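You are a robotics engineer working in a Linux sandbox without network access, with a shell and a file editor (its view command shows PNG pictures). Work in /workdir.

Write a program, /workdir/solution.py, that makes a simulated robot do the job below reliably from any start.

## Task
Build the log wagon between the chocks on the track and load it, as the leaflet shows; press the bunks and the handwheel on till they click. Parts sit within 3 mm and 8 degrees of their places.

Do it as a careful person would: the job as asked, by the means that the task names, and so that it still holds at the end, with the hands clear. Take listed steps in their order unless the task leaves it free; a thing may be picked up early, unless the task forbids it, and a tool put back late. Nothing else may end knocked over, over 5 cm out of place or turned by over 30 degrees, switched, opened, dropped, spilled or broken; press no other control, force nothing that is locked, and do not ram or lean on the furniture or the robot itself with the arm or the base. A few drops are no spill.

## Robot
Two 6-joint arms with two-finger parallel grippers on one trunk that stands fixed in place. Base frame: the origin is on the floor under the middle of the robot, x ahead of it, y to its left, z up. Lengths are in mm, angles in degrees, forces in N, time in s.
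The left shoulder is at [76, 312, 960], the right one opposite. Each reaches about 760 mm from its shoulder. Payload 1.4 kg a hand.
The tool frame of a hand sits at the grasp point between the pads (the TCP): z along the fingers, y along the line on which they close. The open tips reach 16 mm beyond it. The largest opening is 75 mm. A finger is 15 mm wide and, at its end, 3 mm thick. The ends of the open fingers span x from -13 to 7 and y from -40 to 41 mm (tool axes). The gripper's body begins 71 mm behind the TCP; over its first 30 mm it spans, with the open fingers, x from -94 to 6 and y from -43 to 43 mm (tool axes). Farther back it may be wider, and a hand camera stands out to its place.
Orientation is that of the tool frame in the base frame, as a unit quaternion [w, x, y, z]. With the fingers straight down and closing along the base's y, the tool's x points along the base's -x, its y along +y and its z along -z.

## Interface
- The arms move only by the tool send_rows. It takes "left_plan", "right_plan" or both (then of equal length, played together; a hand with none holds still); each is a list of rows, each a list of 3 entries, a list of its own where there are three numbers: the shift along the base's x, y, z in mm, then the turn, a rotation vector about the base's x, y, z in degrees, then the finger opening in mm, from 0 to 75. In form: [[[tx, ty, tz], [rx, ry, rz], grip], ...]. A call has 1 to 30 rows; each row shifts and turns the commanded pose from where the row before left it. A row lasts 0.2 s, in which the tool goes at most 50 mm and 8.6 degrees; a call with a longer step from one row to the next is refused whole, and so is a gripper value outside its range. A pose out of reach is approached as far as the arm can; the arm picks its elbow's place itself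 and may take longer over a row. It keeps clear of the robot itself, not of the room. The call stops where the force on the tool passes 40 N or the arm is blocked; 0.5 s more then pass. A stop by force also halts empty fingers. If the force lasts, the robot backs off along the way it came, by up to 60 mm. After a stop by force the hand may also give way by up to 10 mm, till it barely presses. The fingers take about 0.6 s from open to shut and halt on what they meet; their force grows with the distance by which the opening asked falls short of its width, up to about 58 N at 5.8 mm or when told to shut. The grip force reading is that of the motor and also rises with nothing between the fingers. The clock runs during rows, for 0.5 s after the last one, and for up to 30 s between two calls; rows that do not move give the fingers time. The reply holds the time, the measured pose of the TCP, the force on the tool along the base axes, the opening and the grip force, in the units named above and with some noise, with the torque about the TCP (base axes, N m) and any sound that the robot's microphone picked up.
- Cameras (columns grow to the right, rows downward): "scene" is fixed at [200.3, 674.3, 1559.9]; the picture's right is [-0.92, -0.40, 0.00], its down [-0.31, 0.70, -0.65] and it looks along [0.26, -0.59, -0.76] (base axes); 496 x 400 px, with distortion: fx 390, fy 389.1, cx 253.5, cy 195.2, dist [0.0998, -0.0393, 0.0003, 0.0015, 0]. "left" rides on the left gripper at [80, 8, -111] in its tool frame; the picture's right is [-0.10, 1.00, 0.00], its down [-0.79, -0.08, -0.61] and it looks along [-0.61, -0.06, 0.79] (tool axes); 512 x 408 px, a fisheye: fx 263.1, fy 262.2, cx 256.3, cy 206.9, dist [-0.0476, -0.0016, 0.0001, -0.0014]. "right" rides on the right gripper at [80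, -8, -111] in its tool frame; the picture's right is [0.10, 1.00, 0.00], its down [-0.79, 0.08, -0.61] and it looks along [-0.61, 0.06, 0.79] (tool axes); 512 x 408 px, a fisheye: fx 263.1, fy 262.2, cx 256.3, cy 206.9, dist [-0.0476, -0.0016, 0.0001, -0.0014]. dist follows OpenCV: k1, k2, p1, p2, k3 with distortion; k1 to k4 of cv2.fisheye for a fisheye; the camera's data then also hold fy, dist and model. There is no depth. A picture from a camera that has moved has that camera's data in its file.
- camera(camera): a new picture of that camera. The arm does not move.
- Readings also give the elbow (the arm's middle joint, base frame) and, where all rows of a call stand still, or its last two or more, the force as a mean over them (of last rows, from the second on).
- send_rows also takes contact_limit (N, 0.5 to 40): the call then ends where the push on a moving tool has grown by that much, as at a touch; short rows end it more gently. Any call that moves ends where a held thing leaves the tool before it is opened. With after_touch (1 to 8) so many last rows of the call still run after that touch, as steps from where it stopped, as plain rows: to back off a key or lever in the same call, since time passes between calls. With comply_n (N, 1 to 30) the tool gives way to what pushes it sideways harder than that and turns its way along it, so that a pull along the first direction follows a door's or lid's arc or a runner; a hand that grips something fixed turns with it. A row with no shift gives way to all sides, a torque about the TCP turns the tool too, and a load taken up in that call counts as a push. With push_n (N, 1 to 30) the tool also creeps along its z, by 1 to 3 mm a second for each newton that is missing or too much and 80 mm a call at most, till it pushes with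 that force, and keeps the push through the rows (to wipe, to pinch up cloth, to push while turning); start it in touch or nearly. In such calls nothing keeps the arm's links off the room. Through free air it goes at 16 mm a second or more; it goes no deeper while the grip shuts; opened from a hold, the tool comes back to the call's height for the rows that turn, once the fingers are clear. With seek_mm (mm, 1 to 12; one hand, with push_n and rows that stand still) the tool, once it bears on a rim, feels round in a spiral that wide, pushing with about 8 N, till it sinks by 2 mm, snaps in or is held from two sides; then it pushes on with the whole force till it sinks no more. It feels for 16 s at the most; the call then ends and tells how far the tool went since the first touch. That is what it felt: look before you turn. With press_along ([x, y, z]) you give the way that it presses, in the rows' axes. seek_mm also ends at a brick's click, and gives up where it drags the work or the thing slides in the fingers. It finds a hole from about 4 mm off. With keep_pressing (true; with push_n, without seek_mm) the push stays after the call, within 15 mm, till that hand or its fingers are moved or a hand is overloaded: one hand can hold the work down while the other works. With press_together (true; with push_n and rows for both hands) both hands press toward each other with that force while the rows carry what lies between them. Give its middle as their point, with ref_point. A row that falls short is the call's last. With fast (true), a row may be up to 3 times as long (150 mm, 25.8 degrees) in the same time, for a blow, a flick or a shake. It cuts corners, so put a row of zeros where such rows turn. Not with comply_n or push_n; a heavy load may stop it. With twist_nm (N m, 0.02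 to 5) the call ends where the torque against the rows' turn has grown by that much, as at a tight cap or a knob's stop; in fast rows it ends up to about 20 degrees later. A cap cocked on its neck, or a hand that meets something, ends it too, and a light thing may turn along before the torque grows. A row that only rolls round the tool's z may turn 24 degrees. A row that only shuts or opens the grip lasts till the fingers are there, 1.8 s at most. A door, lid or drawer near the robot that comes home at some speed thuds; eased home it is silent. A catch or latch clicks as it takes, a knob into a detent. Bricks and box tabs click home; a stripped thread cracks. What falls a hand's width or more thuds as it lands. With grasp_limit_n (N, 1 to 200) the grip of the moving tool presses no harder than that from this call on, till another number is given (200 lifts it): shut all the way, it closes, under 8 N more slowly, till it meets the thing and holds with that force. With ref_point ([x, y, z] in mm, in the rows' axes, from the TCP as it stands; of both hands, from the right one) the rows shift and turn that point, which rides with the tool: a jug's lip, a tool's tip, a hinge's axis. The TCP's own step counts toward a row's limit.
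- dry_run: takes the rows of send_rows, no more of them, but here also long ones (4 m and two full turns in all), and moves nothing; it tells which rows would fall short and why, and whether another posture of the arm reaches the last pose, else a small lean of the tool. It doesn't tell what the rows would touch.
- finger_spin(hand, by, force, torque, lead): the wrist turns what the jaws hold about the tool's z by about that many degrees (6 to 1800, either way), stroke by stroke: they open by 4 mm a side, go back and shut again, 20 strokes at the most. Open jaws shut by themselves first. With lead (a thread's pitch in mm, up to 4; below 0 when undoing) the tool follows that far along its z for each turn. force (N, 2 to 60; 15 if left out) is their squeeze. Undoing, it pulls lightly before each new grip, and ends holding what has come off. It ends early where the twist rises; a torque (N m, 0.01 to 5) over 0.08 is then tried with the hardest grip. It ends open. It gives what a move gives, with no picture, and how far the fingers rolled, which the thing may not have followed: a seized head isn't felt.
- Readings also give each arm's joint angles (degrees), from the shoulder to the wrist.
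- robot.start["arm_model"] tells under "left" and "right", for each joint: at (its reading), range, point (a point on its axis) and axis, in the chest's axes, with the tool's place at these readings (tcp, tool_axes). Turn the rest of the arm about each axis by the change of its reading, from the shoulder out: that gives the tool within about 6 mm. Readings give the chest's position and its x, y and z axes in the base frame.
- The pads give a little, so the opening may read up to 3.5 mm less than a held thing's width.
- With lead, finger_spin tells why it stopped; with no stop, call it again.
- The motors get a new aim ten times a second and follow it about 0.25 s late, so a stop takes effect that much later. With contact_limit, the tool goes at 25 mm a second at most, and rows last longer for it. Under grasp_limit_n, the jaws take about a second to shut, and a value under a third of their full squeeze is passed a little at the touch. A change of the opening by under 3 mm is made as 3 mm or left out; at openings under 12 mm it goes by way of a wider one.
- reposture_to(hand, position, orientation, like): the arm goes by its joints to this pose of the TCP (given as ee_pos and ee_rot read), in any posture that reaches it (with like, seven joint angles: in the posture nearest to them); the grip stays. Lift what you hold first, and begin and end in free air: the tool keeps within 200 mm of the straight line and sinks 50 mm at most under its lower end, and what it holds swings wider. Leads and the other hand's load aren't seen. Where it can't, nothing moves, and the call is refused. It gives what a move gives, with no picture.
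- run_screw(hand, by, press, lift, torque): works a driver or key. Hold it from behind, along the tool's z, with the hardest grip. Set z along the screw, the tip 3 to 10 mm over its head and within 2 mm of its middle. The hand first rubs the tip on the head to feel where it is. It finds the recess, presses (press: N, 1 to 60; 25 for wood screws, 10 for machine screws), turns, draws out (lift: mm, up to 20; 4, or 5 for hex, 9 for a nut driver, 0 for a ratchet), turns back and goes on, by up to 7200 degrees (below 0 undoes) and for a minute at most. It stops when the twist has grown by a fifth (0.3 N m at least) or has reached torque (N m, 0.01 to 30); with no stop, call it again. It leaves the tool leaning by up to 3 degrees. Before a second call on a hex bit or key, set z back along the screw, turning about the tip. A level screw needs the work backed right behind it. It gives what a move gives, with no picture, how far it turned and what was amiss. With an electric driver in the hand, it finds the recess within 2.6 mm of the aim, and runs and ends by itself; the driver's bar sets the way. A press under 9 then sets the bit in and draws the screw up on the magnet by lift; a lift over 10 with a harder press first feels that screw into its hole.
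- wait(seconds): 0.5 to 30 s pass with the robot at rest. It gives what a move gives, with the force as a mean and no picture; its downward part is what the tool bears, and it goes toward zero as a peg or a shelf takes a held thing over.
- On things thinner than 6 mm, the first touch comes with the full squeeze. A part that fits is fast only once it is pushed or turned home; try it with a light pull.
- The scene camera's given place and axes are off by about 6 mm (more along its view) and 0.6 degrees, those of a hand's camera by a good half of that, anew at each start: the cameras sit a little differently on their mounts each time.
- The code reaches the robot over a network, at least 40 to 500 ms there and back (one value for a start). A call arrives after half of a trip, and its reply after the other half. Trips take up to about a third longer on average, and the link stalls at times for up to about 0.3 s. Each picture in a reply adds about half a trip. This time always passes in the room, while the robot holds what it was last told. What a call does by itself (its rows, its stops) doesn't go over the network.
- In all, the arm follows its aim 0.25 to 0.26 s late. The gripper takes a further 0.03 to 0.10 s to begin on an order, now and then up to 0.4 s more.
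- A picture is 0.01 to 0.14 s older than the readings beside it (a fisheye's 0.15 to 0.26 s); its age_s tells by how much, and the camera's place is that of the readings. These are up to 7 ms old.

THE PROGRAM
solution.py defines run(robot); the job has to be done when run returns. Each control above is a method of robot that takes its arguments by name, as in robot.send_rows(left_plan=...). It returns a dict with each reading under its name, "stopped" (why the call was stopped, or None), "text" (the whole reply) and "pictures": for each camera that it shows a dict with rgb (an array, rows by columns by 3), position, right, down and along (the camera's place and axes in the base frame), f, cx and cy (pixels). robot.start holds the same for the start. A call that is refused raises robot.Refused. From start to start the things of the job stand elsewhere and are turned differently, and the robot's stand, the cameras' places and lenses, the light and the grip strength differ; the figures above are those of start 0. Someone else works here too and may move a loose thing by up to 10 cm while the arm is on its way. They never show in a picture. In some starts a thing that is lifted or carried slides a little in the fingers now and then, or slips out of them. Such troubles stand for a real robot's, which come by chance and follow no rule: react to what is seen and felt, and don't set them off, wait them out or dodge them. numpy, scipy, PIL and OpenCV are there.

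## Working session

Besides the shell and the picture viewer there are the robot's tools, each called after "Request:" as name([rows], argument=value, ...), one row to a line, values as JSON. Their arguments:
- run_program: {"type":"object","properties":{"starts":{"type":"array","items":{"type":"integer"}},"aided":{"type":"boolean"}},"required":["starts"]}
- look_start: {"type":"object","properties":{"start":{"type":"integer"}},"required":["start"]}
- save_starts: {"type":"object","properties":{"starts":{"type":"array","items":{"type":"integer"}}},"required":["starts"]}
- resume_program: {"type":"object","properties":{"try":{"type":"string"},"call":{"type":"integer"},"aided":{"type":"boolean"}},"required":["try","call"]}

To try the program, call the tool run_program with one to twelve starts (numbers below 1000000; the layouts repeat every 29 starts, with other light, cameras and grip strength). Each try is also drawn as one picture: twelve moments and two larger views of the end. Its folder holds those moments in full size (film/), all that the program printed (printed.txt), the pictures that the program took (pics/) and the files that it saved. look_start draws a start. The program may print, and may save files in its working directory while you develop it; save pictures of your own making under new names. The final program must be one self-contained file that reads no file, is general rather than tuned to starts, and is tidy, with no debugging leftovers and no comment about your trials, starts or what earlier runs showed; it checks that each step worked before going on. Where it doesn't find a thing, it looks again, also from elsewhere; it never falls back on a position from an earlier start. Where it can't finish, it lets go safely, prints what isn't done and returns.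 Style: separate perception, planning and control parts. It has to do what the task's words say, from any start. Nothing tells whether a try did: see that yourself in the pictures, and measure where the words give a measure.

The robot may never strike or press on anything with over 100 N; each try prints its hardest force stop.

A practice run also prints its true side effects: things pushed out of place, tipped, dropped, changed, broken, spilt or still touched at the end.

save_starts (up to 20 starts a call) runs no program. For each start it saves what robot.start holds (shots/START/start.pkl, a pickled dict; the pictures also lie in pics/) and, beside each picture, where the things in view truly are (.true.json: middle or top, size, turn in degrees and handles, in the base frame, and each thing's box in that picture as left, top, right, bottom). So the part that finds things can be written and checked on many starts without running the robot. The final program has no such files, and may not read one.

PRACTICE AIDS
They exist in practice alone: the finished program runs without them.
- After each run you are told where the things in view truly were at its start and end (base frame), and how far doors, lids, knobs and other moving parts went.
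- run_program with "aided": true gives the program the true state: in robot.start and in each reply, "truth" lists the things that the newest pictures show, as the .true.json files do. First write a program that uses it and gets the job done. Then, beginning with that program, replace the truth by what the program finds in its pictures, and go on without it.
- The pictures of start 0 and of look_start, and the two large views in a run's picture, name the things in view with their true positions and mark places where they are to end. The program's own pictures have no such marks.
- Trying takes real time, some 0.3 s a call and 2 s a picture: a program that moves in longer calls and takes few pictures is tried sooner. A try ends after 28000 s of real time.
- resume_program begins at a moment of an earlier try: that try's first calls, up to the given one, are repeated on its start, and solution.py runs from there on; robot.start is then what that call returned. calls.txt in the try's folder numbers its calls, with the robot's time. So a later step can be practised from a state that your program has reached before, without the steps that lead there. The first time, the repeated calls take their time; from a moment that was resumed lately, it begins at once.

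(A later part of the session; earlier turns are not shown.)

Request:
run_program(starts=[0,1,2,3,4,5,6,9,10,13,24,26])

```text
start 0: the program ran to its end; ended at 2033 s after 877 calls; force stops 0; side effects: none; picture: runs/040_start0/film.png
truly, at the start (base frame, mm): wheelset middle [405.0, -97.0, 764.0], turned -116.0 degrees; wheelset middle [468.0, -175.0, 768.0], turned -89.0 degrees; wagon frame middle [511.0, 404.0, 785.0], turned 5.0 degrees; knuckle coupler middle [551.0, 319.0, 756.0], turned -85.0 degrees; knuckle coupler middle [700.0, 369.0, 748.0], turned 62.0 degrees; stake middle [398.0, 305.0, 783.0], turned -85.0 degrees; stake middle [434.0, 308.0, 783.0], turned -85.0 degrees; stake middle [471.0, 311.0, 783.0], turned -85.0 degrees; stake middle [508.0, 315.0, 783.0], turned -85.0 degrees; log middle [664.0, -186.0, 765.0], turned -89.0 degrees; log middle [608.0, -187.0, 765.0], turned -89.0 degrees; log middle [552.0, -187.0, 765.0], turned -89.0 degrees; log bunk middle [469.0, -229.0, 757.0], turned -89.0 degrees; log bunk middle [433.0, -271.0, 757.0], turned -93.0 degrees; brake handwheel middle [751.0, 352.0, 748.0], turned -46.0 degrees; wagon frame board middle [515.0, 364.0, 752.0], turned -85.0 degrees
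truly, at the end (base frame, mm): wheelset middle [584.0, 152.0, 784.0], turned -89.0 degrees; wheelset middle [585.0, 48.0, 784.0], turned -89.0 degrees; wagon frame middle [585.0, 100.0, 810.0], turned -88.0 degrees; knuckle coupler middle [430.0, 93.0, 751.0], turned -92.0 degrees; knuckle coupler middle [580.0, 226.0, 803.0], turned 95.0 degrees; stake middle [398.0, 305.0, 783.0], turned -85.0 degrees; stake middle [434.0, 308.0, 783.0], turned -85.0 degrees; stake middle [471.0, 311.0, 783.0], turned -85.0 degrees; stake middle [508.0, 315.0, 783.0], turned -85.0 degrees; log middle [664.0, -186.0, 765.0], turned -89.0 degrees; log middle [608.0, -187.0, 765.0], turned -89.0 degrees; log middle [552.0, -188.0, 765.0], turned -89.0 degrees; log bunk middle [469.0, -229.0, 757.0], turned -89.0 degrees; log bunk middle [433.0, -271.0, 757.0], turned -93.0 degrees; brake handwheel middle [751.0, 352.0, 748.0], turned -46.0 degrees; wagon frame board middle [515.0, 364.0, 752.0], turned -85.0 degrees
Not done: right coupler, left bunk, right bunk, handwheel, far stake o
calls 877 cpu 849

start 1: the program ran to its end; ended at 2021 s after 986 calls; force stops 0; side effects: none; picture: runs/040_start1/film.png
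truly, at the start (base frame, mm): wheelset middle [320.0, -99.0, 760.0], turned -94.0 degrees; wheelset middle [311.0, -201.0, 768.0], turned -7.0 degrees; wagon frame middle [425.0, 349.0, 785.0], turned 5.0 degrees; knuckle coupler middle [465.0, 265.0, 756.0], turned -85.0 degrees; knuckle coupler middle [636.0, 279.0, 748.0], turned 166.0 degrees; stake middle [312.0, 250.0, 783.0], turned -85.0 degrees; stake middle [349.0, 254.0, 783.0], turned -85.0 degrees; stake middle [385.0, 257.0, 783.0], turned -85.0 degrees; stake middle [422.0, 260.0, 783.0], turned -85.0 degrees; log middle [559.0, -225.0, 765.0], turned -90.0 degrees; log middle [503.0, -225.0, 765.0], turned -90.0 degrees; log middle [447.0, -225.0, 765.0], turned -90.0 degrees; log bunk middle [387.0, -347.0, 752.0], turned 88.0 degrees; log bunk middle [438.0, -119.0, 757.0], turned -99.0 degrees; brake handwheel middle [601.0, 327.0, 748.0], turned -93.0 degrees; wheel and log board middle [445.0, -225.0, 748.0], turned -90.0 degrees
truly, at the end (base frame, mm): wheelset middle [485.0, -2.0, 784.0], turned -90.0 degrees; wheelset middle [485.0, 102.0, 784.0], turned -90.0 degrees; wagon frame middle [486.0, 50.0, 810.0], turned -90.0 degrees; knuckle coupler middle [485.0, -76.0, 803.0], turned -90.0 degrees; knuckle coupler middle [486.0, 175.0, 803.0], turned 90.0 degrees; stake middle [450.0, 101.0, 850.0], turned -54.0 degrees; stake middle [520.0, -3.0, 850.0], turned -48.0 degrees; stake middle [450.0, -2.0, 850.0], turned 157.0 degrees; stake middle [521.0, 102.0, 850.0], turned 153.0 degrees; log middle [486.0, 50.0, 870.0], turned -90.0 degrees; log middle [502.0, 50.0, 845.0], turned 90.0 degrees; log middle [469.0, 49.0, 845.0], turned 91.0 degrees; log bunk middle [486.0, -2.0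, 823.0], turned 89.0 degrees; log bunk middle [486.0, 102.0, 823.0], turned -89.0 degrees; brake handwheel middle [459.0, -48.0, 845.0], turned 131.0 degrees; wagon frame board middle [430.0, 309.0, 752.0], turned -84.0 degrees
The wagon is built and loaded.
calls 986 cpu 236

start 2: the program ran to its end; ended at 2168 s after 1219 calls; force stops 1, the hardest at 40 N; side effects: none; picture: runs/040_start2/film.png
truly, at the start (base frame, mm): wheelset middle [270.0, 10.0, 764.0], turned 43.0 degrees; wheelset middle [299.0, -103.0, 768.0], turned -91.0 degrees; wagon frame middle [373.0, 457.0, 785.0], turned -2.0 degrees; knuckle coupler middle [402.0, 369.0, 756.0], turned -92.0 degrees; knuckle coupler middle [489.0, 348.0, 756.0], turned 30.0 degrees; stake middle [248.0, 374.0, 783.0], turned -92.0 degrees; stake middle [285.0, 372.0, 783.0], turned -92.0 degrees; stake middle [322.0, 371.0, 783.0], turned -92.0 degrees; stake middle [359.0, 370.0, 783.0], turned -92.0 degrees; log middle [495.0, -119.0, 765.0], turned -91.0 degrees; log middle [439.0, -119.0, 765.0], turned -91.0 degrees; log middle [383.0, -118.0, 765.0], turned -91.0 degrees; log bunk middle [299.0, -157.0, 757.0], turned -91.0 degrees; log bunk middle [278.0, -216.0, 757.0], turned -97.0 degrees; brake handwheel middle [687.0, 370.0, 748.0], turned 74.0 degrees; wheel and log board middle [381.0, -118.0, 748.0], turned -91.0 degrees
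truly, at the end (base frame, mm): wheelset middle [435.0, 202.0, 784.0], turned 89.0 degrees; wheelset middle [435.0, 98.0, 784.0], turned -90.0 degrees; wagon frame middle [434.0, 150.0, 810.0], turned -91.0 degrees; knuckle coupler middle [432.0, 24.0, 803.0], turned -91.0 degrees; knuckle coupler middle [436.0, 275.0, 803.0], turned 89.0 degrees; stake middle [248.0, 374.0, 783.0], turned -92.0 degrees; stake middle [285.0, 372.0, 783.0], turned -92.0 degrees; stake middle [322.0, 371.0, 783.0], turned -92.0 degrees; stake middle [359.0, 370.0, 783.0], turned -92.0 degrees; log middle [495.0, -119.0, 765.0], turned -91.0 degrees; log middle [439.0, -119.0, 765.0], turned -91.0 degrees; log middle [383.0, -118.0, 765.0], turned -91.0 degrees; log bunk middle [434.0, 98.0, 823.0], turned -91.0 degrees; log bunk middle [435.0, 202.0, 823.0], turned -91.0 degrees; brake handwheel middle [287.0, 158.0, 748.0], turned -166.0 degrees; wagon frame board middle [372.0, 417.0, 752.0], turned -92.0 degrees
Not done: handwheel, far stake of the right bunk, far stake of the lef
calls 1219 cpu 330

start 3: the program ran to its end; ended at 955 s after 514 calls; force stops 0; side effects: none; picture: runs/040_start3/film.png
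truly, at the start (base frame, mm): wheelset middle [393.0, -135.0, 764.0], turned 67.0 degrees; wheelset middle [462.0, -210.0, 768.0], turned -88.0 degrees; wagon frame middle [527.0, 367.0, 785.0], turned -2.0 degrees; knuckle coupler middle [573.0, 291.0, 756.0], turned 164.0 degrees; knuckle coupler middle [786.0, 347.0, 748.0], turned 69.0 degrees; stake middle [401.0, 284.0, 783.0], turned -92.0 degrees; stake middle [438.0, 283.0, 783.0], turned -92.0 degrees; stake middle [475.0, 281.0, 783.0], turned -92.0 degrees; stake middle [512.0, 280.0, 783.0], turned -92.0 degrees; log middle [658.0, -217.0, 765.0], turned -88.0 degrees; log middle [604.0, -289.0, 765.0], turned 90.0 degrees; log middle [546.0, -221.0, 765.0], turned -88.0 degrees; log bunk middle [464.0, -264.0, 757.0], turned -88.0 degrees; log bunk middle [431.0, -349.0, 755.0], turned 168.0 degrees; brake handwheel middle [700.0, 243.0, 748.0], turned -175.0 degrees; wagon frame board middle [525.0, 327.0, 752.0], turned -92.0 degrees
truly, at the end (base frame, mm): wheelset middle [584.0, 101.0, 784.0], turned 90.0 degrees; wheelset middle [584.0, -2.0, 784.0], turned -90.0 degrees; wagon frame middle [584.0, 49.0, 810.0], turned -90.0 degrees; knuckle coupler middle [583.0, 175.0, 803.0], turned 91.0 degrees; knuckle coupler middle [779.0, 346.0, 748.0], turned 70.0 degrees; log middle [658.0, -217.0, 765.0], turned -88.0 degrees; log middle [604.0, -289.0, 765.0], turned 90.0 degrees; log middle [546.0, -221.0, 765.0], turned -88.0 degrees; log bunk middle [464.0, -264.0, 757.0], turned -88.0 degrees; log bunk middle [431.0, -349.0, 755.0], turned 168.0 degrees; brake handwheel middle [700.0, 243.0, 748.0], turned -175.0 degrees; wagon frame board middle [461.0, 308.0, 752.0], turned -92.0 degrees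; wheel and log board middle [544.0, -221.0, 748.0], turned -88.0 degrees; yellow duster middle [654.0, -463.0, 765.0], its own corners [[638.0, -499.0, 743.0], [530.0, -480.0, 747.0], [612.0, -467.0, 794.0], [772.0, -499.0, 744.0]], 27% lying open
Not done: right coupler, left bunk, right bunk, handwheel, far stake o
calls 514 cpu 164

start 4: the program ran to its end; ended at 1584 s after 920 calls; force stops 0; side effects: none; picture: runs/040_start4/film.png
truly, at the start (base frame, mm): wheelset middle [292.0, -56.0, 764.0], turned 33.0 degrees; wheelset middle [310.0, -160.0, 768.0], turned -88.0 degrees; wagon frame middle [401.0, 402.0, 785.0], turned -5.0 degrees; knuckle coupler middle [426.0, 312.0, 756.0], turned -95.0 degrees; knuckle coupler middle [490.0, 286.0, 756.0], turned -42.0 degrees; stake middle [272.0, 325.0, 783.0], turned -95.0 degrees; stake middle [309.0, 321.0, 783.0], turned -95.0 degrees; stake middle [346.0, 318.0, 783.0], turned -95.0 degrees; stake middle [383.0, 315.0, 783.0], turned -95.0 degrees; log middle [506.0, -169.0, 765.0], turned -88.0 degrees; log middle [450.0, -170.0, 765.0], turned -88.0 degrees; log middle [394.0, -172.0, 765.0], turned -88.0 degrees; log bunk middle [272.0, -230.0, 757.0], turned 98.0 degrees; log bunk middle [313.0, -292.0, 755.0], turned 78.0 degrees; brake handwheel middle [627.0, 332.0, 748.0], turned -155.0 degrees; chocked track middle [435.0, 100.0, 758.0], turned -90.0 degrees
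truly, at the end (base frame, mm): wheelset middle [434.0, 152.0, 784.0], turned -89.0 degrees; wheelset middle [435.0, 48.0, 784.0], turned -89.0 degrees; wagon frame middle [435.0, 100.0, 810.0], turned -89.0 degrees; knuckle coupler middle [437.0, -26.0, 803.0], turned -89.0 degrees; knuckle coupler middle [433.0, 226.0, 803.0], turned 91.0 degrees; stake middle [470.0, 153.0, 850.0], turned -49.0 degrees; stake middle [471.0, 49.0, 850.0], turned 103.0 degrees; stake middle [400.0, 48.0, 850.0], turned -84.0 degrees; stake middle [399.0, 152.0, 850.0], turned 178.0 degrees; log middle [435.0, 101.0, 870.0], turned -90.0 degrees; log middle [419.0, 102.0, 845.0], turned -90.0 degrees; log middle [452.0, 101.0, 845.0], turned -89.0 degrees; log bunk middle [434.0, 152.0, 823.0], turned 91.0 degrees; log bunk middle [436.0, 48.0, 823.0], turned 91.0 degrees; brake handwheel middle [410.0, 2.0, 845.0], turned 169.0 degrees; wagon frame board middle [399.0, 362.0, 752.0], turned -95.0 degrees
CRASH  File "solution.py", line 2575, in build
    self.fill()
   
calls 920 cpu 255

start 5: the program ran to its end; ended at 2905 s after 1781 calls; force stops 0; side effects: none; picture: runs/040_start5/film.png
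truly, at the start (base frame, mm): wheelset middle [371.0, -70.0, 764.0], turned -36.0 degrees; wheelset middle [385.0, -161.0, 768.0], turned 73.0 degrees; wagon frame middle [522.0, 409.0, 785.0], turned 8.0 degrees; knuckle coupler middle [437.0, 285.0, 756.0], turned -1.0 degrees; knuckle coupler middle [571.0, 340.0, 756.0], turned -81.0 degrees; stake middle [374.0, 308.0, 783.0], turned -81.0 degrees; stake middle [410.0, 314.0, 783.0], turned -81.0 degrees; stake middle [447.0, 319.0, 783.0], turned -81.0 degrees; stake middle [483.0, 325.0, 783.0], turned -81.0 degrees; log middle [610.0, -190.0, 765.0], turned -93.0 degrees; log middle [554.0, -187.0, 765.0], turned -93.0 degrees; log middle [499.0, -185.0, 765.0], turned -93.0 degrees; log bunk middle [413.0, -221.0, 757.0], turned -93.0 degrees; log bunk middle [411.0, -269.0, 757.0], turned -93.0 degrees; brake handwheel middle [635.0, 358.0, 756.0], turned -152.0 degrees; wheel and log board middle [497.0, -185.0, 748.0], turned -93.0 degrees
truly, at the end (base frame, mm): wheelset middle [536.0, 152.0, 784.0], turned 91.0 degrees; wheelset middle [536.0, 48.0, 784.0], turned 91.0 degrees; wagon frame middle [536.0, 100.0, 810.0], turned -89.0 degrees; knuckle coupler middle [534.0, 225.0, 803.0], turned 91.0 degrees; knuckle coupler middle [538.0, -26.0, 803.0], turned -89.0 degrees; stake middle [570.0, 152.0, 850.0], turned -39.0 degrees; stake middle [500.0, 47.0, 850.0], turned -134.0 degrees; stake middle [499.0, 151.0, 850.0], turned 166.0 degrees; stake middle [572.0, 48.0, 850.0], turned -131.0 degrees; log middle [535.0, 97.0, 869.0], turned 91.0 degrees; log middle [552.0, 98.0, 845.0], turned -88.0 degrees; log middle [519.0, 100.0, 845.0], turned -89.0 degrees; log bunk middle [535.0, 152.0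, 823.0], turned 91.0 degrees; log bunk middle [537.0, 48.0, 823.0], turned -89.0 degrees; brake handwheel middle [512.0, 1.0, 845.0], turned 1.0 degrees; wagon frame board middle [487.0, 374.0, 752.0], turned -81.0 degrees
CRASH  File "solution.py", line 2575, in build
    self.fill()
   
calls 1781 cpu 619

start 6: the program ran to its end; ended at 1641 s after 1031 calls; force stops 8, the hardest at 40 N; side effects: none; picture: runs/040_start6/film.png
truly, at the start (base frame, mm): wheelset middle [413.0, -25.0, 764.0], turned 157.0 degrees; wheelset middle [413.0, -111.0, 768.0], turned -90.0 degrees; wagon frame middle [495.0, 455.0, 785.0], turned 0.0 degrees; knuckle coupler middle [527.0, 368.0, 756.0], turned -90.0 degrees; knuckle coupler middle [573.0, 368.0, 756.0], turned -90.0 degrees; stake middle [373.0, 367.0, 783.0], turned -90.0 degrees; stake middle [410.0, 367.0, 783.0], turned -90.0 degrees; stake middle [447.0, 367.0, 783.0], turned -90.0 degrees; stake middle [484.0, 367.0, 783.0], turned -90.0 degrees; log middle [609.0, -125.0, 765.0], turned -90.0 degrees; log middle [553.0, -125.0, 765.0], turned -90.0 degrees; log middle [497.0, -125.0, 765.0], turned -90.0 degrees; log bunk middle [358.0, -169.0, 757.0], turned -104.0 degrees; log bunk middle [411.0, -232.0, 757.0], turned 79.0 degrees; brake handwheel middle [652.0, 425.0, 748.0], turned -63.0 degrees; wagon frame board middle [495.0, 415.0, 752.0], turned -90.0 degrees
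truly, at the end (base frame, mm): wheelset middle [536.0, 202.0, 784.0], turned -90.0 degrees; wheelset middle [536.0, 98.0, 784.0], turned -90.0 degrees; wagon frame middle [536.0, 150.0, 810.0], turned -90.0 degrees; knuckle coupler middle [536.0, 24.0, 803.0], turned -90.0 degrees; knuckle coupler middle [536.0, 276.0, 803.0], turned 90.0 degrees; stake middle [571.0, 98.0, 850.0], turned -76.0 degrees; stake middle [501.0, 99.0, 850.0], turned -106.0 degrees; stake middle [571.0, 202.0, 850.0], turned -166.0 degrees; stake middle [500.0, 202.0, 850.0], turned 105.0 degrees; log middle [536.0, 151.0, 870.0], turned -89.0 degrees; log middle [520.0, 152.0, 845.0], turned -89.0 degrees; log middle [551.0, 151.0, 845.0], turned -90.0 degrees; log bunk middle [536.0, 202.0, 823.0], turned -90.0 degrees; log bunk middle [536.0, 98.0, 823.0], turned -91.0 degrees; brake handwheel middle [510.0, 52.0, 845.0], turned -72.0 degrees; wagon frame board middle [495.0, 415.0, 752.0], turned -90.0 degrees
The wagon is built and loaded.
calls 1031 cpu 207

start 9: the program ran to its end; ended at 5976 s after 2173 calls; force stops 0; side effects: wa frame on the floor; wa stake on the floor; wa bunk on the floor; wa bunk on the floor; wa brake on the floor; wa coupler is still touched; picture: runs/040_start9/film.png
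truly, at the start (base frame, mm): wheelset middle [358.0, -148.0, 768.0], turned 90.0 degrees; wheelset middle [298.0, -240.0, 764.0], turned 66.0 degrees; wagon frame middle [429.0, 346.0, 785.0], turned 3.0 degrees; knuckle coupler middle [465.0, 260.0, 756.0], turned -87.0 degrees; knuckle coupler middle [714.0, 256.0, 748.0], turned 77.0 degrees; stake middle [311.0, 253.0, 783.0], turned -87.0 degrees; stake middle [348.0, 254.0, 783.0], turned -87.0 degrees; stake middle [385.0, 256.0, 783.0], turned -87.0 degrees; stake middle [422.0, 258.0, 783.0], turned -87.0 degrees; log middle [558.0, -257.0, 765.0], turned -92.0 degrees; log middle [502.0, -255.0, 765.0], turned -92.0 degrees; log middle [446.0, -254.0, 765.0], turned -92.0 degrees; log bunk middle [361.0, -291.0, 757.0], turned -92.0 degrees; log bunk middle [359.0, -339.0, 757.0], turned -92.0 degrees; brake handwheel middle [531.0, 236.0, 756.0], turned 178.0 degrees; wheel and log board middle [444.0, -254.0, 748.0], turned -92.0 degrees
truly, at the end (base frame, mm): wheelset middle [469.0, 113.0, 776.0], turned 112.0 degrees; wheelset middle [405.0, 78.0, 760.0], turned -158.0 degrees; knuckle coupler middle [96.0, -37.0, 162.0], turned 115.0 degrees; knuckle coupler middle [480.0, -97.0, 757.0], turned -90.0 degrees; stake middle [381.0, -70.0, 746.0], turned -39.0 degrees; stake middle [346.0, -124.0, 750.0], turned -136.0 degrees; stake middle [169.0, 22.0, 50.0], turned -179.0 degrees; log middle [558.0, -257.0, 765.0], turned -92.0 degrees; log middle [263.0, -122.0, 757.0], turned 180.0 degrees; log middle [342.0, 94.0, 757.0], turned -90.0 degrees; wagon frame board middle [432.0, 306.0, 752.0], turned -87.0 degrees; yellow duster middle [554.0, -463.0, 765.0], its own corners [[538.0,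 -499.0, 743.0], [430.0, -480.0, 747.0], [512.0, -467.0, 794.0], [672.0, -499.0, 744.0]], 27% lying open; wheel and log board middle [444.0, -254.0, 748.0], turned -92.0 degrees; folded red t-shirt middle [390.0, 813.0, 771.0], turned 1.0 degrees; folded red t-shirt middle [397.0, 822.0, 750.0], turned -1.0 degrees
CRASH  File "solution.py", line 2575, in build
    self.fill()
   
calls 2173 cpu 1103

start 10: the program ran to its end; ended at 4790 s after 1772 calls; force stops 0; side effects: none; picture: runs/040_start10/film.png
truly, at the start (base frame, mm): wheelset middle [468.0, -58.0, 764.0], turned -158.0 degrees; wheelset middle [458.0, -162.0, 768.0], turned -94.0 degrees; wagon frame middle [535.0, 418.0, 785.0], turned -7.0 degrees; knuckle coupler middle [557.0, 327.0, 756.0], turned -97.0 degrees; knuckle coupler middle [622.0, 309.0, 756.0], turned 129.0 degrees; stake middle [403.0, 344.0, 783.0], turned -97.0 degrees; stake middle [440.0, 340.0, 783.0], turned -97.0 degrees; stake middle [477.0, 336.0, 783.0], turned -97.0 degrees; stake middle [514.0, 331.0, 783.0], turned -97.0 degrees; log middle [652.0, -189.0, 765.0], turned -94.0 degrees; log middle [596.0, -185.0, 765.0], turned -94.0 degrees; log middle [541.0, -181.0, 765.0], turned -94.0 degrees; log bunk middle [377.0, -110.0, 751.0], turned 171.0 degrees; log bunk middle [451.0, -264.0, 757.0], turned -94.0 degrees; brake handwheel middle [791.0, 355.0, 748.0], turned 89.0 degrees; wagon frame board middle [530.0, 378.0, 752.0], turned -97.0 degrees
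truly, at the end (base frame, mm): wheelset middle [584.0, 119.0, 784.0], turned -90.0 degrees; wheelset middle [585.0, 47.0, 784.0], turned -90.0 degrees; wagon frame middle [583.0, 64.0, 802.0], turned -90.0 degrees; knuckle coupler middle [429.0, 115.0, 748.0], turned -88.0 degrees; knuckle coupler middle [583.0, 190.0, 815.0], turned 90.0 degrees; stake middle [440.0, 340.0, 783.0], turned -97.0 degrees; stake middle [477.0, 336.0, 783.0], turned -97.0 degrees; stake middle [514.0, 331.0, 783.0], turned -97.0 degrees; log middle [652.0, -189.0, 765.0], turned -94.0 degrees; log middle [596.0, -185.0, 765.0], turned -94.0 degrees; log middle [541.0, -181.0, 765.0], turned -94.0 degrees; log bunk middle [377.0, -110.0, 751.0], turned 171.0 degrees; log bunk middle [451.0, -264.0, 757.0], turned -94.0 degrees; brake handwheel middle [791.0, 355.0, 748.0], turned 89.0 degrees; wagon frame board middle [530.0, 378.0, 752.0], turned -97.0 degrees; yellow duster middle [654.0, -413.0, 765.0], its own corners [[638.0, -449.0, 743.0], [530.0, -430.0, 747.0], [612.0, -417.0, 794.0], [772.0, -449.0, 744.0]], 27% lying open
Not done: frame, right coupler, left bunk, right bunk, handwheel, far 
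calls 1772 cpu 1036

start 13: the program ran to its end; ended at 1808 s after 1146 calls; force stops 0; side effects: none; picture: runs/040_start13/film.png
truly, at the start (base frame, mm): wheelset middle [392.0, -69.0, 764.0], turned 51.0 degrees; wheelset middle [412.0, -172.0, 768.0], turned -90.0 degrees; wagon frame middle [500.0, 412.0, 785.0], turned -4.0 degrees; knuckle coupler middle [449.0, 292.0, 756.0], turned 177.0 degrees; knuckle coupler middle [582.0, 283.0, 756.0], turned -40.0 degrees; stake middle [372.0, 333.0, 783.0], turned -94.0 degrees; stake middle [408.0, 331.0, 783.0], turned -94.0 degrees; stake middle [445.0, 328.0, 783.0], turned -94.0 degrees; stake middle [482.0, 325.0, 783.0], turned -94.0 degrees; log middle [607.0, -186.0, 765.0], turned -90.0 degrees; log middle [551.0, -186.0, 765.0], turned -90.0 degrees; log middle [495.0, -186.0, 765.0], turned -90.0 degrees; log bunk middle [411.0, -226.0, 757.0], turned -90.0 degrees; log bunk middle [371.0, -300.0, 756.0], turned -164.0 degrees; brake handwheel middle [647.0, 331.0, 750.0], turned 100.0 degrees; wheel and log board middle [493.0, -186.0, 748.0], turned -90.0 degrees
truly, at the end (base frame, mm): wheelset middle [535.0, 152.0, 784.0], turned 91.0 degrees; wheelset middle [536.0, 48.0, 784.0], turned -89.0 degrees; wagon frame middle [535.0, 101.0, 810.0], turned -89.0 degrees; knuckle coupler middle [537.0, -25.0, 803.0], turned -89.0 degrees; knuckle coupler middle [534.0, 227.0, 803.0], turned 91.0 degrees; stake middle [498.0, 152.0, 850.0], turned -141.0 degrees; stake middle [499.0, 48.0, 850.0], turned -148.0 degrees; stake middle [570.0, 153.0, 850.0], turned -172.0 degrees; stake middle [571.0, 50.0, 850.0], turned -44.0 degrees; log middle [535.0, 101.0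, 869.0], turned -89.0 degrees; log middle [552.0, 100.0, 845.0], turned -90.0 degrees; log middle [518.0, 101.0, 845.0], turned -89.0 degrees; log bunk middle [536.0, 49.0, 823.0], turned -89.0 degrees; log bunk middle [535.0, 153.0, 823.0], turned 91.0 degrees; brake handwheel middle [510.0, 2.0, 845.0], turned 98.0 degrees; wagon frame board middle [498.0, 372.0, 752.0], turned -94.0 degrees
The wagon is built and loaded.
calls 1146 cpu 234

start 24: the program ran to its end; ended at 722 s after 444 calls; force stops 2, the hardest at 44 N; side effects: wa frame is still touched; picture: runs/040_start24/film.png
truly, at the start (base frame, mm): wheelset middle [417.0, -25.0, 764.0], turned -129.0 degrees; wheelset middle [447.0, -132.0, 768.0], turned -86.0 degrees; wagon frame middle [526.0, 453.0, 785.0], turned 0.0 degrees; knuckle coupler middle [557.0, 365.0, 756.0], turned -90.0 degrees; knuckle coupler middle [776.0, 391.0, 748.0], turned -51.0 degrees; stake middle [403.0, 366.0, 783.0], turned -90.0 degrees; stake middle [440.0, 365.0, 783.0], turned -90.0 degrees; stake middle [477.0, 365.0, 783.0], turned -90.0 degrees; stake middle [514.0, 365.0, 783.0], turned -90.0 degrees; log middle [644.0, -132.0, 765.0], turned -86.0 degrees; log middle [588.0, -136.0, 765.0], turned -86.0 degrees; log middle [532.0, -140.0, 765.0], turned -86.0 degrees; log bunk middle [451.0, -186.0, 757.0], turned -86.0 degrees; log bunk middle [454.0, -234.0, 757.0], turned -86.0 degrees; brake handwheel middle [702.0, 370.0, 748.0], turned -144.0 degrees; wheel and log board middle [530.0, -140.0, 748.0], turned -86.0 degrees
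truly, at the end (base frame, mm): wheelset middle [584.0, 202.0, 784.0], turned -89.0 degrees; wheelset middle [602.0, 122.0, 775.0], turned -90.0 degrees; wagon frame middle [589.0, 148.0, 870.0], turned -89.0 degrees; knuckle coupler middle [557.0, 365.0, 756.0], turned -90.0 degrees; knuckle coupler middle [776.0, 391.0, 748.0], turned -51.0 degrees; stake middle [403.0, 366.0, 783.0], turned -90.0 degrees; stake middle [440.0, 365.0, 783.0], turned -90.0 degrees; stake middle [477.0, 365.0, 783.0], turned -90.0 degrees; stake middle [514.0, 365.0, 783.0], turned -90.0 degrees; log middle [644.0, -132.0, 765.0], turned -86.0 degrees; log middle [588.0, -136.0, 765.0], turned -86.0 degrees; log middle [532.0, -140.0, 765.0], turned -86.0 degrees; log bunk middle [451.0, -186.0, 757.0], turned -86.0 degrees; log bunk middle [454.0, -234.0, 757.0], turned -86.0 degrees; brake handwheel middle [702.0, 370.0, 748.0], turned -144.0 degrees; chocked track middle [584.0, 150.0, 758.0], turned -90.0 degrees
Not done: frame, left coupler, right coupler, left bunk, right bunk, h
calls 444 cpu 120

start 26: the program ran to its end; ended at 2734 s after 1293 calls; force stops 0; side effects: none; picture: runs/040_start26/film.png
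truly, at the start (base frame, mm): wheelset middle [289.0, -186.0, 768.0], turned -127.0 degrees; wheelset middle [313.0, -261.0, 768.0], turned -90.0 degrees; wagon frame middle [386.0, 319.0, 785.0], turned 2.0 degrees; knuckle coupler middle [420.0, 233.0, 756.0], turned -88.0 degrees; knuckle coupler middle [539.0, 226.0, 754.0], turned -22.0 degrees; stake middle [266.0, 227.0, 783.0], turned -88.0 degrees; stake middle [303.0, 228.0, 783.0], turned -88.0 degrees; stake middle [340.0, 230.0, 783.0], turned -88.0 degrees; stake middle [377.0, 231.0, 783.0], turned -88.0 degrees; log middle [509.0, -275.0, 765.0], turned -90.0 degrees; log middle [453.0, -275.0, 765.0], turned -90.0 degrees; log middle [397.0, -275.0, 765.0], turned -90.0 degrees; log bunk middle [329.0, -379.0, 757.0], turned -4.0 degrees; log bunk middle [239.0, -386.0, 751.0], turned -173.0 degrees; brake handwheel middle [592.0, 203.0, 748.0], turned -94.0 degrees; chocked track middle [435.0, 0.0, 758.0], turned -90.0 degrees
truly, at the end (base frame, mm): wheelset middle [436.0, -51.0, 784.0], turned -90.0 degrees; wheelset middle [435.0, 53.0, 784.0], turned -90.0 degrees; wagon frame middle [436.0, 1.0, 810.0], turned -90.0 degrees; knuckle coupler middle [436.0, 127.0, 803.0], turned 90.0 degrees; knuckle coupler middle [437.0, -125.0, 803.0], turned -90.0 degrees; stake middle [266.0, 227.0, 783.0], turned -88.0 degrees; stake middle [303.0, 228.0, 783.0], turned -88.0 degrees; stake middle [340.0, 230.0, 783.0], turned -88.0 degrees; stake middle [377.0, 231.0, 783.0], turned -88.0 degrees; log middle [509.0, -275.0, 765.0], turned -90.0 degrees; log middle [453.0, -275.0, 765.0], turned -90.0 degrees; log middle [397.0, -275.0, 765.0], turned -90.0 degrees; log bunk middle [436.0,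 53.0, 823.0], turned 91.0 degrees; log bunk middle [272.0, 9.0, 749.0], turned -151.0 degrees; brake handwheel middle [592.0, 203.0, 748.0], turned -94.0 degrees; wheel and log board middle [395.0, -275.0, 748.0], turned -90.0 degrees
Not done: right bunk, handwheel, far stake of the right bunk, far stak
calls 1293 cpu 222
```

```bash
cd /workdir; df -h . | tail -1; ls runs | tail -15; wc -l src/*; for s in 0 2 3 4 5 9 10 24 26; do echo "== $s"; cat runs/040_start$s/printed.txt | tail -14 | cut -c1-200; done
```

```text
/dev/vda        252G   11G   71G  14% /
035_start3
035_start7
035_start8
040_start0
040_start1
040_start10
040_start13
040_start2
040_start24
040_start26
040_start3
040_start4
040_start5
040_start6
040_start9
   101 src/00_head.py
   156 src/05_solids.py
   176 src/10_camera.py
    52 src/12_fingers.py
   155 src/15_fit.py
    57 src/16_register.py
   250 src/20_parts.py
   250 src/22_find.py
    86 src/24_scene.py
   149 src/30_arm.py
   191 src/40_paths.py
   187 src/42_grasps.py
    70 src/43_pushes.py
   227 src/50_hand.py
   181 src/60_worker.py
   102 src/61_search.py
   141 src/62_place.py
   170 src/70_job.py
  2701 total
== 0
Not done: right coupler, left bunk, right bunk, handwheel, far stake o
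calls 877 cpu 849
== 2
Not done: handwheel, far stake of the right bunk, far stake of the lef
calls 1219 cpu 330
== 3
Not done: right coupler, left bunk, right bunk, handwheel, far stake o
calls 514 cpu 164
== 4
CRASH  File "solution.py", line 2575, in build
    self.fill()
   
calls 920 cpu 255
== 5
CRASH  File "solution.py", line 2575, in build
    self.fill()
   
calls 1781 cpu 619
== 9
CRASH  File "solution.py", line 2575, in build
    self.fill()
   
calls 2173 cpu 1103
== 10
Not done: frame, right coupler, left bunk, right bunk, handwheel, far 
calls 1772 cpu 1036
== 24
Not done: frame, left coupler, right coupler, left bunk, right bunk, h
calls 444 cpu 120
== 26
Not done: right bunk, handwheel, far stake of the right bunk, far stak
calls 1293 cpu 222
```

```bash
cd /workdir; cat src/00_head.py src/20_parts.py
```

```text
"""Builds the log wagon on the chocked track and loads it, as the leaflet shows.

Perception registers each hand picture to the grid of the cutting mat and fits models of the parts to it.
Planning chooses grasps that the arms can reach at both the pick and the place, clear of everything else.
Control drives the soft arms by their readings and checks each step. Lengths in mm, angles in degrees.
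"""
import collections
import contextlib
import copy
import itertools

import cv2
import numpy as np
from scipy import linalg, ndimage
from scipy.sparse import csgraph
from scipy.spatial.transform import Rotation

# ======================================================================================================
# Geometry
# ======================================================================================================

EX, EY, EZ = np.eye(3)
SIDES = (-1, 1)


def unit(v):
    v = np.asarray(v, float)
    return v / (np.linalg.norm(v, axis=-1, keepdims=True) + 1e-12)


def turn(rotvec_rad):
    return cv2.Rodrigues(np.asarray(rotvec_rad, float))[0]


def turns(axis, radians):
    """Rotation matrices about one unit axis, for an array of angles."""
    cross = np.cross(np.eye(3), axis)
    angle = np.asarray(radians, float)[..., None, None]
    return np.eye(3) + np.sin(angle) * cross + (1 - np.cos(angle)) * (cross @ cross)


def about(axis, degrees):
    return turn(unit(axis) * np.radians(degrees))


def rotvec(rot):
    return Rotation.from_matrix(rot).as_rotvec()


def pose(position=(0, 0, 0), rot=None):
    t = np.eye(4)
    t[:3, 3] = position
    if rot is not None:
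        t[:3, :3] = rot
    return t


def flat_pose(x, y, z, yaw=0.0):
    return pose((x, y, z), about(EZ, yaw))


def spun(axis, degrees):
    return pose(rot=about(axis, degrees))


def inverse(t):
    return pose(-t[:3, :3].T @ t[:3, 3], t[:3, :3].T)


def apply(t, points):
    return np.asarray(points, float) @ t[:3, :3].T + t[:3, 3]


def shifted(t, shift):
    return pose(t[:3, 3] + shift, t[:3, :3])


def nudged(t, step):
    """The pose shifted by step[:3] and turned about its own origin by the rotation vector step[3:] (rad)."""
    return pose(t[:3, 3] + step[:3], turn(step[3:]) @ t[:3, :3])


def difference(a, b):
    """The step that nudges pose b into pose a."""
    return np.r_[a[:3, 3] - b[:3, 3], rotvec(a[:3, :3] @ b[:3, :3].T)]


def gap(a, b):
    """Distance (mm) and angle (degrees) between two poses."""
    step = difference(a, b)
    return np.linalg.norm(step[:3]), np.degrees(np.linalg.norm(step[3:]))


def yaw_of(t):
    return np.degrees(np.arctan2(t[1, 0], t[0, 0]))


def wrapped(value, period=360.0):
    return (value + period / 2) % period - period / 2


# ======================================================================================================
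# The kit: shapes of the things, and their places on the wagon
# ======================================================================================================

BOARD_Z = 8.0
AXLE_X = 52.0
AXLE_Z = 42.0
SEAT_Z = 9.5
DECK_Z = 41.0
STAFF = (98.0, -26.0)


def both_ways(half):
    return -half, half


def track_shape():
    parts = [box(both_ways(140), both_ways(55), (0, 10.5))]
    parts += [box(28.1 * (k - 4.5) + np.array([-6, 6]), both_ways(46), (9, 14)) for k in range(10)]
    for side in SIDES:
        rail = 24 * side + np.array([-1.4, 1.4])
        parts.append(box(both_ways(140), rail, (13, 26)))
        parts += [box(a * AXLE_X + b * np.array([14.3, 19]), rail, (25, 32)) for a in SIDES for b in SIDES]
    return Shape(union(parts), 5.0)


def frame_shape():
    parts = [box(both_ways(93), both_ways(7), (29.5, DECK_Z)), cylinder((*STAFF, 40), (*STAFF, 70.8), 2.5)]
    for s in SIDES:
        parts += [box(both_ways(93), (30 * s, 38 * s), (29.5, DECK_Z)), box((92.2 * s, 104 * s), both_ways(38), (22.6, DECK_Z)),
                  box((43 * s, 61 * s), both_ways(31), (29.5, DECK_Z)), box((48.1 * s, 55.9 * s), both_ways(11.9), (40, 49)),
                  box((100 * s, 124 * s), both_ways(10), (18.6, 22)), box((110.2 * s, 117.8 * s), both_ways(3.8), (21, 29))]
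        for r in SIDES:
            parts.append(box((41 * s, 63 * s), (30 * r, 37 * r), (SEAT_Z + 3, 30)))
            parts += [box(AXLE_X * s + k * np.array([3.5, 11]), (30 * r, 37 * r), (0, 14)) for k in SIDES]
    return Shape(union(parts), 3.5)


def wheelset_shape():
    parts = [cylinder((0, -38, 0), (0, 38, 0), 3)]
    for s in SIDES:
        parts += [cylinder((0, a * s, 0), (0, b * s, 0), r) for a, b, r in ((20.3, 21.2, 18), (21, 27.6, 16))]
    return Shape(union(parts), 3.0, rings=[((0, 27.9 * s, 0), 13.2, s * EY) for s in SIDES])


def coupler_shape():
    return Shape(union([box((-19.7, -2.8), both_ways(8.85), (0, 9.6)), box((-4, 8), both_ways(3.9), (0.2, 8.2)),
                        box((7.4, 12.4), both_ways(7.65), (0.3, 11.8)), box((12, 19.8), (2.5, 7.65), (0.3, 11.8)),
                        box((16.8, 19.8), (-2.5, 3.5), (0.3, 11.8))]), 1.8)


def handwheel_shape():
    hub = cylinder((0, 0, 0), (0, 0, 10.5), 4.8) + cylinder((0, 0, 11), (0, 0, 13), 3.6)
    return Shape(hub + cylinder((0, 0, 9.9), (0, 0, 12), 12.5), 2.0, rings=[((0, 0, 12), 10.1, EZ)])


def bunk_shape():
    holes = [((0, 35 * s, 14), 3.15, EZ) for s in SIDES]
    return Shape(box(both_ways(8.9), both_ways(43.9), (0, 14)), 3.0, rings=holes)


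def stake_shape():
    return Shape(cylinder((0, 0, 9.2), (0, 0, 60), 3.7) + cylinder((0, 0, 0.3), (0, 0, 10), 2.85), 2.0)


def log_shape():
    return Shape(cylinder((-75, 0, 0), (75, 0, 0), 15), 4.0)


def frame_board_shape():
    return Shape(box(both_ways(90), both_ways(145), (0, BOARD_Z)) + box((39.6, 57.5), (-138, 5), (7, 20)), 6.0)


def stake_holes():
    return [pose((48.4, y, 12)) for y in (-122, -85, -48, -11)]


def log_board_shape():
    return Shape(box(both_ways(110), both_ways(145), (0, BOARD_Z)), 6.0)


def leaflet_shape():
    lean = pose((-97, 0, 0), about(EY, 27.5))
    return Shape(box((0, 150), both_ways(210), (0, 297)).at(lean), 9.0, box((0, 0.8), both_ways(210), (0, 297)).at(lean))


PAD = np.array([0.5, 0.0, 10.5])
Grip = collections.namedtuple("Grip", "pose width cost fitting rough", defaults=[False])
Rest = collections.namedtuple("Rest", "released settled")


def grips(width, closing, down, points, leans, both_hands=False, fitting=True, cost=0.0):
    """Ways to hold a part, with the middle of the pads at each point; the first is the best.

    A lean turns the hand about the line on which it closes, its camera going down. Only a fitting grip
    serves to put the part in its place."""
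    found = []
    for sign, (rank, point), lean in itertools.product(SIDES if both_hands else (1,), enumerate(points), leans):
        y = sign * np.array(closing, float)
        rot = np.array([np.cross(y, down), y, down]).T @ about(EY, -lean)
        found.append(Grip(pose(point - rot @ PAD, rot), width, cost + 0.25 * rank + ((lean - 10) / 28) ** 2, fitting))
    return found


def turnings(axis, step, flip=None):
    spins = [spun(axis, angle) for angle in range(0, 360, step)]
    return spins if flip is None else spins + [spun(flip, 180) @ spin for spin in spins]


UPRIGHT = [(EX, 0, 0)]


def topplings(axis):
    """A block stands upright, or is let go at a tilt about an axis and falls onto the nearest side."""
    return UPRIGHT + [(axis, settled + 32 * side, settled) for settled in (0, 90, -90) for side in SIDES]


class Kind:
    """A kind of part: its shape, the turns that leave it the same, how to hold it and lay it, and how deep it goes in.

    One with a pivot also goes in a little tilted about that line along its x, which lets the arm reach farther."""

    def __init__(self, name, shape, symmetries=(np.eye(4),), ways=(), depth=0.0, centre=(0, 0, 0), axis=None,
                 rests=UPRIGHT, pivot=None):
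        self.name, self.shape, self.depth, self.centre, self.axis = name, shape, depth, np.array(centre, float), axis
        self.symmetries, self.grips = np.array(symmetries), list(ways)
        self.tilts = {} if pivot is None else {
            angle: pose(pivot * EZ) @ spun(EX, angle) @ pose(-pivot * EZ) for angle in (-7, -5, -3, 3, 5, 7)}
        self.radius = np.linalg.norm(shape.hull - self.centre, axis=1).max()
        self.rests = [Rest(self.lying(about(line, released), 3 * (released != settled)), self.lying(about(line, settled)))
                      for line, released, settled in rests]

    def lying(self, rot, height=0.0):
        """The pose in which it has its middle over the origin and its lowest point at a height."""
        return pose((*-(rot @ self.centre)[:2], height - (self.shape.hull @ rot[2]).min()), rot)

    def nearest(self, t, goal):
        """Of the poses that look like t, the one that is turned least from the goal."""
        alike = t @ self.symmetries
        best = alike[(alike[:, :3, :3] * goal[:3, :3]).sum((1, 2)).argmax()]
        if self.axis is None:
            return best
        return best @ spun(self.axis, np.degrees(rotvec(best[:3, :3].T @ goal[:3, :3]) @ self.axis))


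LEANS = (*range(-40, 40, 10), *range(35, 66, 5))
TRACK = Kind("track", track_shape(), turnings(EZ, 180))
LEAFLET = Kind("leaflet", leaflet_shape(), centre=(-90, 0, 15))
FRAME_BOARD = Kind("frame board", frame_board_shape())
LOG_BOARD = Kind("log board", log_board_shape(), turnings(EZ, 180))
LANDMARKS = (TRACK, FRAME_BOARD, LOG_BOARD, LEAFLET)
WHEELSET = Kind("wheelset", wheelset_shape(), turnings(EY, 10, EZ),
                grips(6, EX, -EZ, [(0, y, 0) for y in (0, 4, -4, 8, -8)], range(0, 56, 5)), 8, axis=EY)
FRAME = Kind("frame", frame_shape(), ways=grips(14, EY, -EZ, [(x, 0, 35) for x in (0, 14, -14)], LEANS, True),
             depth=14, centre=(0, 0, 35.5), pivot=14)
COUPLER = Kind("coupler", coupler_shape(), depth=7, centre=(0, 0, 6), rests=topplings(EX), pivot=1,
               ways=grips(17.6, EY, -EZ, [(x, 0, z) for z in (7.3, 8.5, 9.7) for x in (-9, -6)], LEANS, True)
               + grips(39.4, EX, -EZ, [(0, 2.5, z) for z in (7.5, 9.7)], LEANS, True, False, 1.0)
               + grips(39.4, EX, EY, [(0, 0, 5)], LEANS[:8], True, False, 1.0)
               + grips(39.4, EX, -EY, [(0, 3, 5)], LEANS[:8], True, False, 1.0)
               + grips(39.4, EX, EZ, [(0, 2.5, 3)], LEANS[:8], True, False, 1.0))
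BUNK = Kind("bunk", bunk_shape(), turnings(EZ, 180), depth=8, centre=(0, 0, 7), rests=topplings(EY),
            ways=grips(18, EX, -EZ, [(0, y, z) for y in (0, 12, -12) for z in (8.5, 10.5)], LEANS)
            + grips(14, EZ, EX, [(x, y, 7) for x in (-5, -2) for y in (0, 22, -22)], LEANS[2:7], True, False, 1.0)
            + grips(18, EX, EZ, [(0, y, z) for z in (2.5, 5) for y in (0, 22, -22)], LEANS[2:7], False, False, 1.0))
HANDWHEEL = Kind("handwheel", handwheel_shape(), turnings(EZ, 10), depth=7, centre=(0, 0, 6.5), axis=EZ,
                 rests=UPRIGHT + [(EX, tilt, 52) for tilt in (60, 72, 84)],
                 ways=grips(25.5, EY, -EZ, [(0, 0, 9.5), (0, 0, 11)], LEANS)
                 + grips(25.5, EY, EZ, [(0, 0, 6), (0, 0, 4.6)], LEANS[:3] + LEANS[-7:], False, False, 1.0))
STAKE = Kind("stake", stake_shape(), turnings(EZ, 10), depth=9, centre=(0, 0, 30), axis=EZ, rests=[(EX, 90, 90)],
             ways=grips(7.8, EY, -EZ, [(0, 0, 46), (0, 0, 53)], LEANS)
             + grips(7.8, EY, -EZ, [(-4.6, 0, 44)], range(55, 91, 5))
             + grips(7.8, EY, -EZ, [(4.6, 0, 44)], range(-55, -29, 5), cost=3.0)
             + grips(7.8, EY, EX, [(-4.4, 0, 34)], LEANS[2:9], True, False, 1.0))
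LOG = Kind("log", log_shape(), turnings(EX, 10, EZ),
           grips(30, EY, -EZ, [(x, 0, z) for x in (0, 14, -14) for z in (0.5, 2.5)], range(-30, 51, 10)), 10, axis=EX)


class Thing:
    """A thing in the room. One that sits on another goes along with it."""

    def __init__(self, kind, t, carrier=None):
        self.kind, self.carrier, self.measured, self.doubted = kind, carrier, False, False
        self.pose = t

    @property
    def pose(self):
        return self.own if self.carrier is None else self.carrier.pose @ self.own

    @pose.setter
    def pose(self, t):
        self.own = t if self.carrier is None else inverse(self.carrier.pose) @ t

    @property
    def centre(self):
        return apply(self.pose, self.kind.centre)

    @property
    def solids(self):
        return self.kind.shape.body.at(self.pose)

    def mount_on(self, carrier):
        t = self.pose
        self.carrier = carrier
        self.pose = t

    def rides_on(self, other):
        return self is other or isinstance(self.carrier, Thing) and self.carrier.rides_on(other)


class Place:
    """Where a part belongs, on the part in the place below. Its way there is straight down, or slants at first."""

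    def __init__(self, name, kind, below, own, slant=(0, 0, 0), entry=20.0):
        self.name, self.kind, self.below, self.own, self.part = name, kind, below, own, None
        self.slant, self.entry, self.clicked = np.array(slant, float), kind.depth + entry, False

    def over(self, height=0.0):
        aside = self.slant * np.clip(height - self.kind.depth, 0, 22)
        return self.below.part.pose @ pose(height * EZ + aside) @ self.own

    def miss(self, part):
        """How far a part is from the place: a shift in the place's axes, and an angle."""
        t = self.kind.nearest(inverse(self.over()) @ part.pose, np.eye(4))
        return t[:3, 3], gap(t, np.eye(4))[1]

    def holds(self, part):
        shift, angle = self.miss(part)
        return np.linalg.norm(shift) < 2.6 and angle < 9

    @property
    def done(self):
        return self.part is not None and (self.clicked or self.holds(self.part))


def wagon_places(track):
    """The places of the leaflet's steps, in their order; x runs along the track to the right, y away from the robot."""
    ground = Place("track", TRACK, None, track.pose)
    ground.part, ends = track, {"left": -1, "right": 1}
    wheelsets = [Place(f"{end} wheelset", WHEELSET, ground, pose((s * AXLE_X, 0, AXLE_Z))) for end, s in ends.items()]
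    frame = Place("frame", FRAME, ground, pose((0, 0, AXLE_Z - SEAT_Z)))
    couplers = [Place(f"{end} coupler", COUPLER, frame, flat_pose(s * 125.5, 0, 22, 90 - 90 * s), (0.25 * s, 0, 0))
                for end, s in ends.items()]
    bunks = [Place(f"{end} bunk", BUNK, frame, pose((s * AXLE_X, 0, DECK_Z))) for end, s in ends.items()]
    handwheel = Place("handwheel", HANDWHEEL, frame, pose((*STAFF, 64)))
    stakes = [Place(f"{row} stake of the {bunk.name}", STAKE, bunk, pose((0, 35 * s, 4.3)))
              for row, s in (("far", 1), ("near", -1)) for bunk in bunks[::-1]]
    logs = [Place(f"{row} log", LOG, frame, pose((0, 15.4 * s, 70)), (0, -0.35 * s, 0), 48) for row, s in (("far", 1), ("near", -1))]
    logs.append(Place("top log", LOG, frame, pose((0, 0, 95.7))))
    return [*wheelsets, frame, *couplers, *bunks, handwheel, *stakes, *logs]
```

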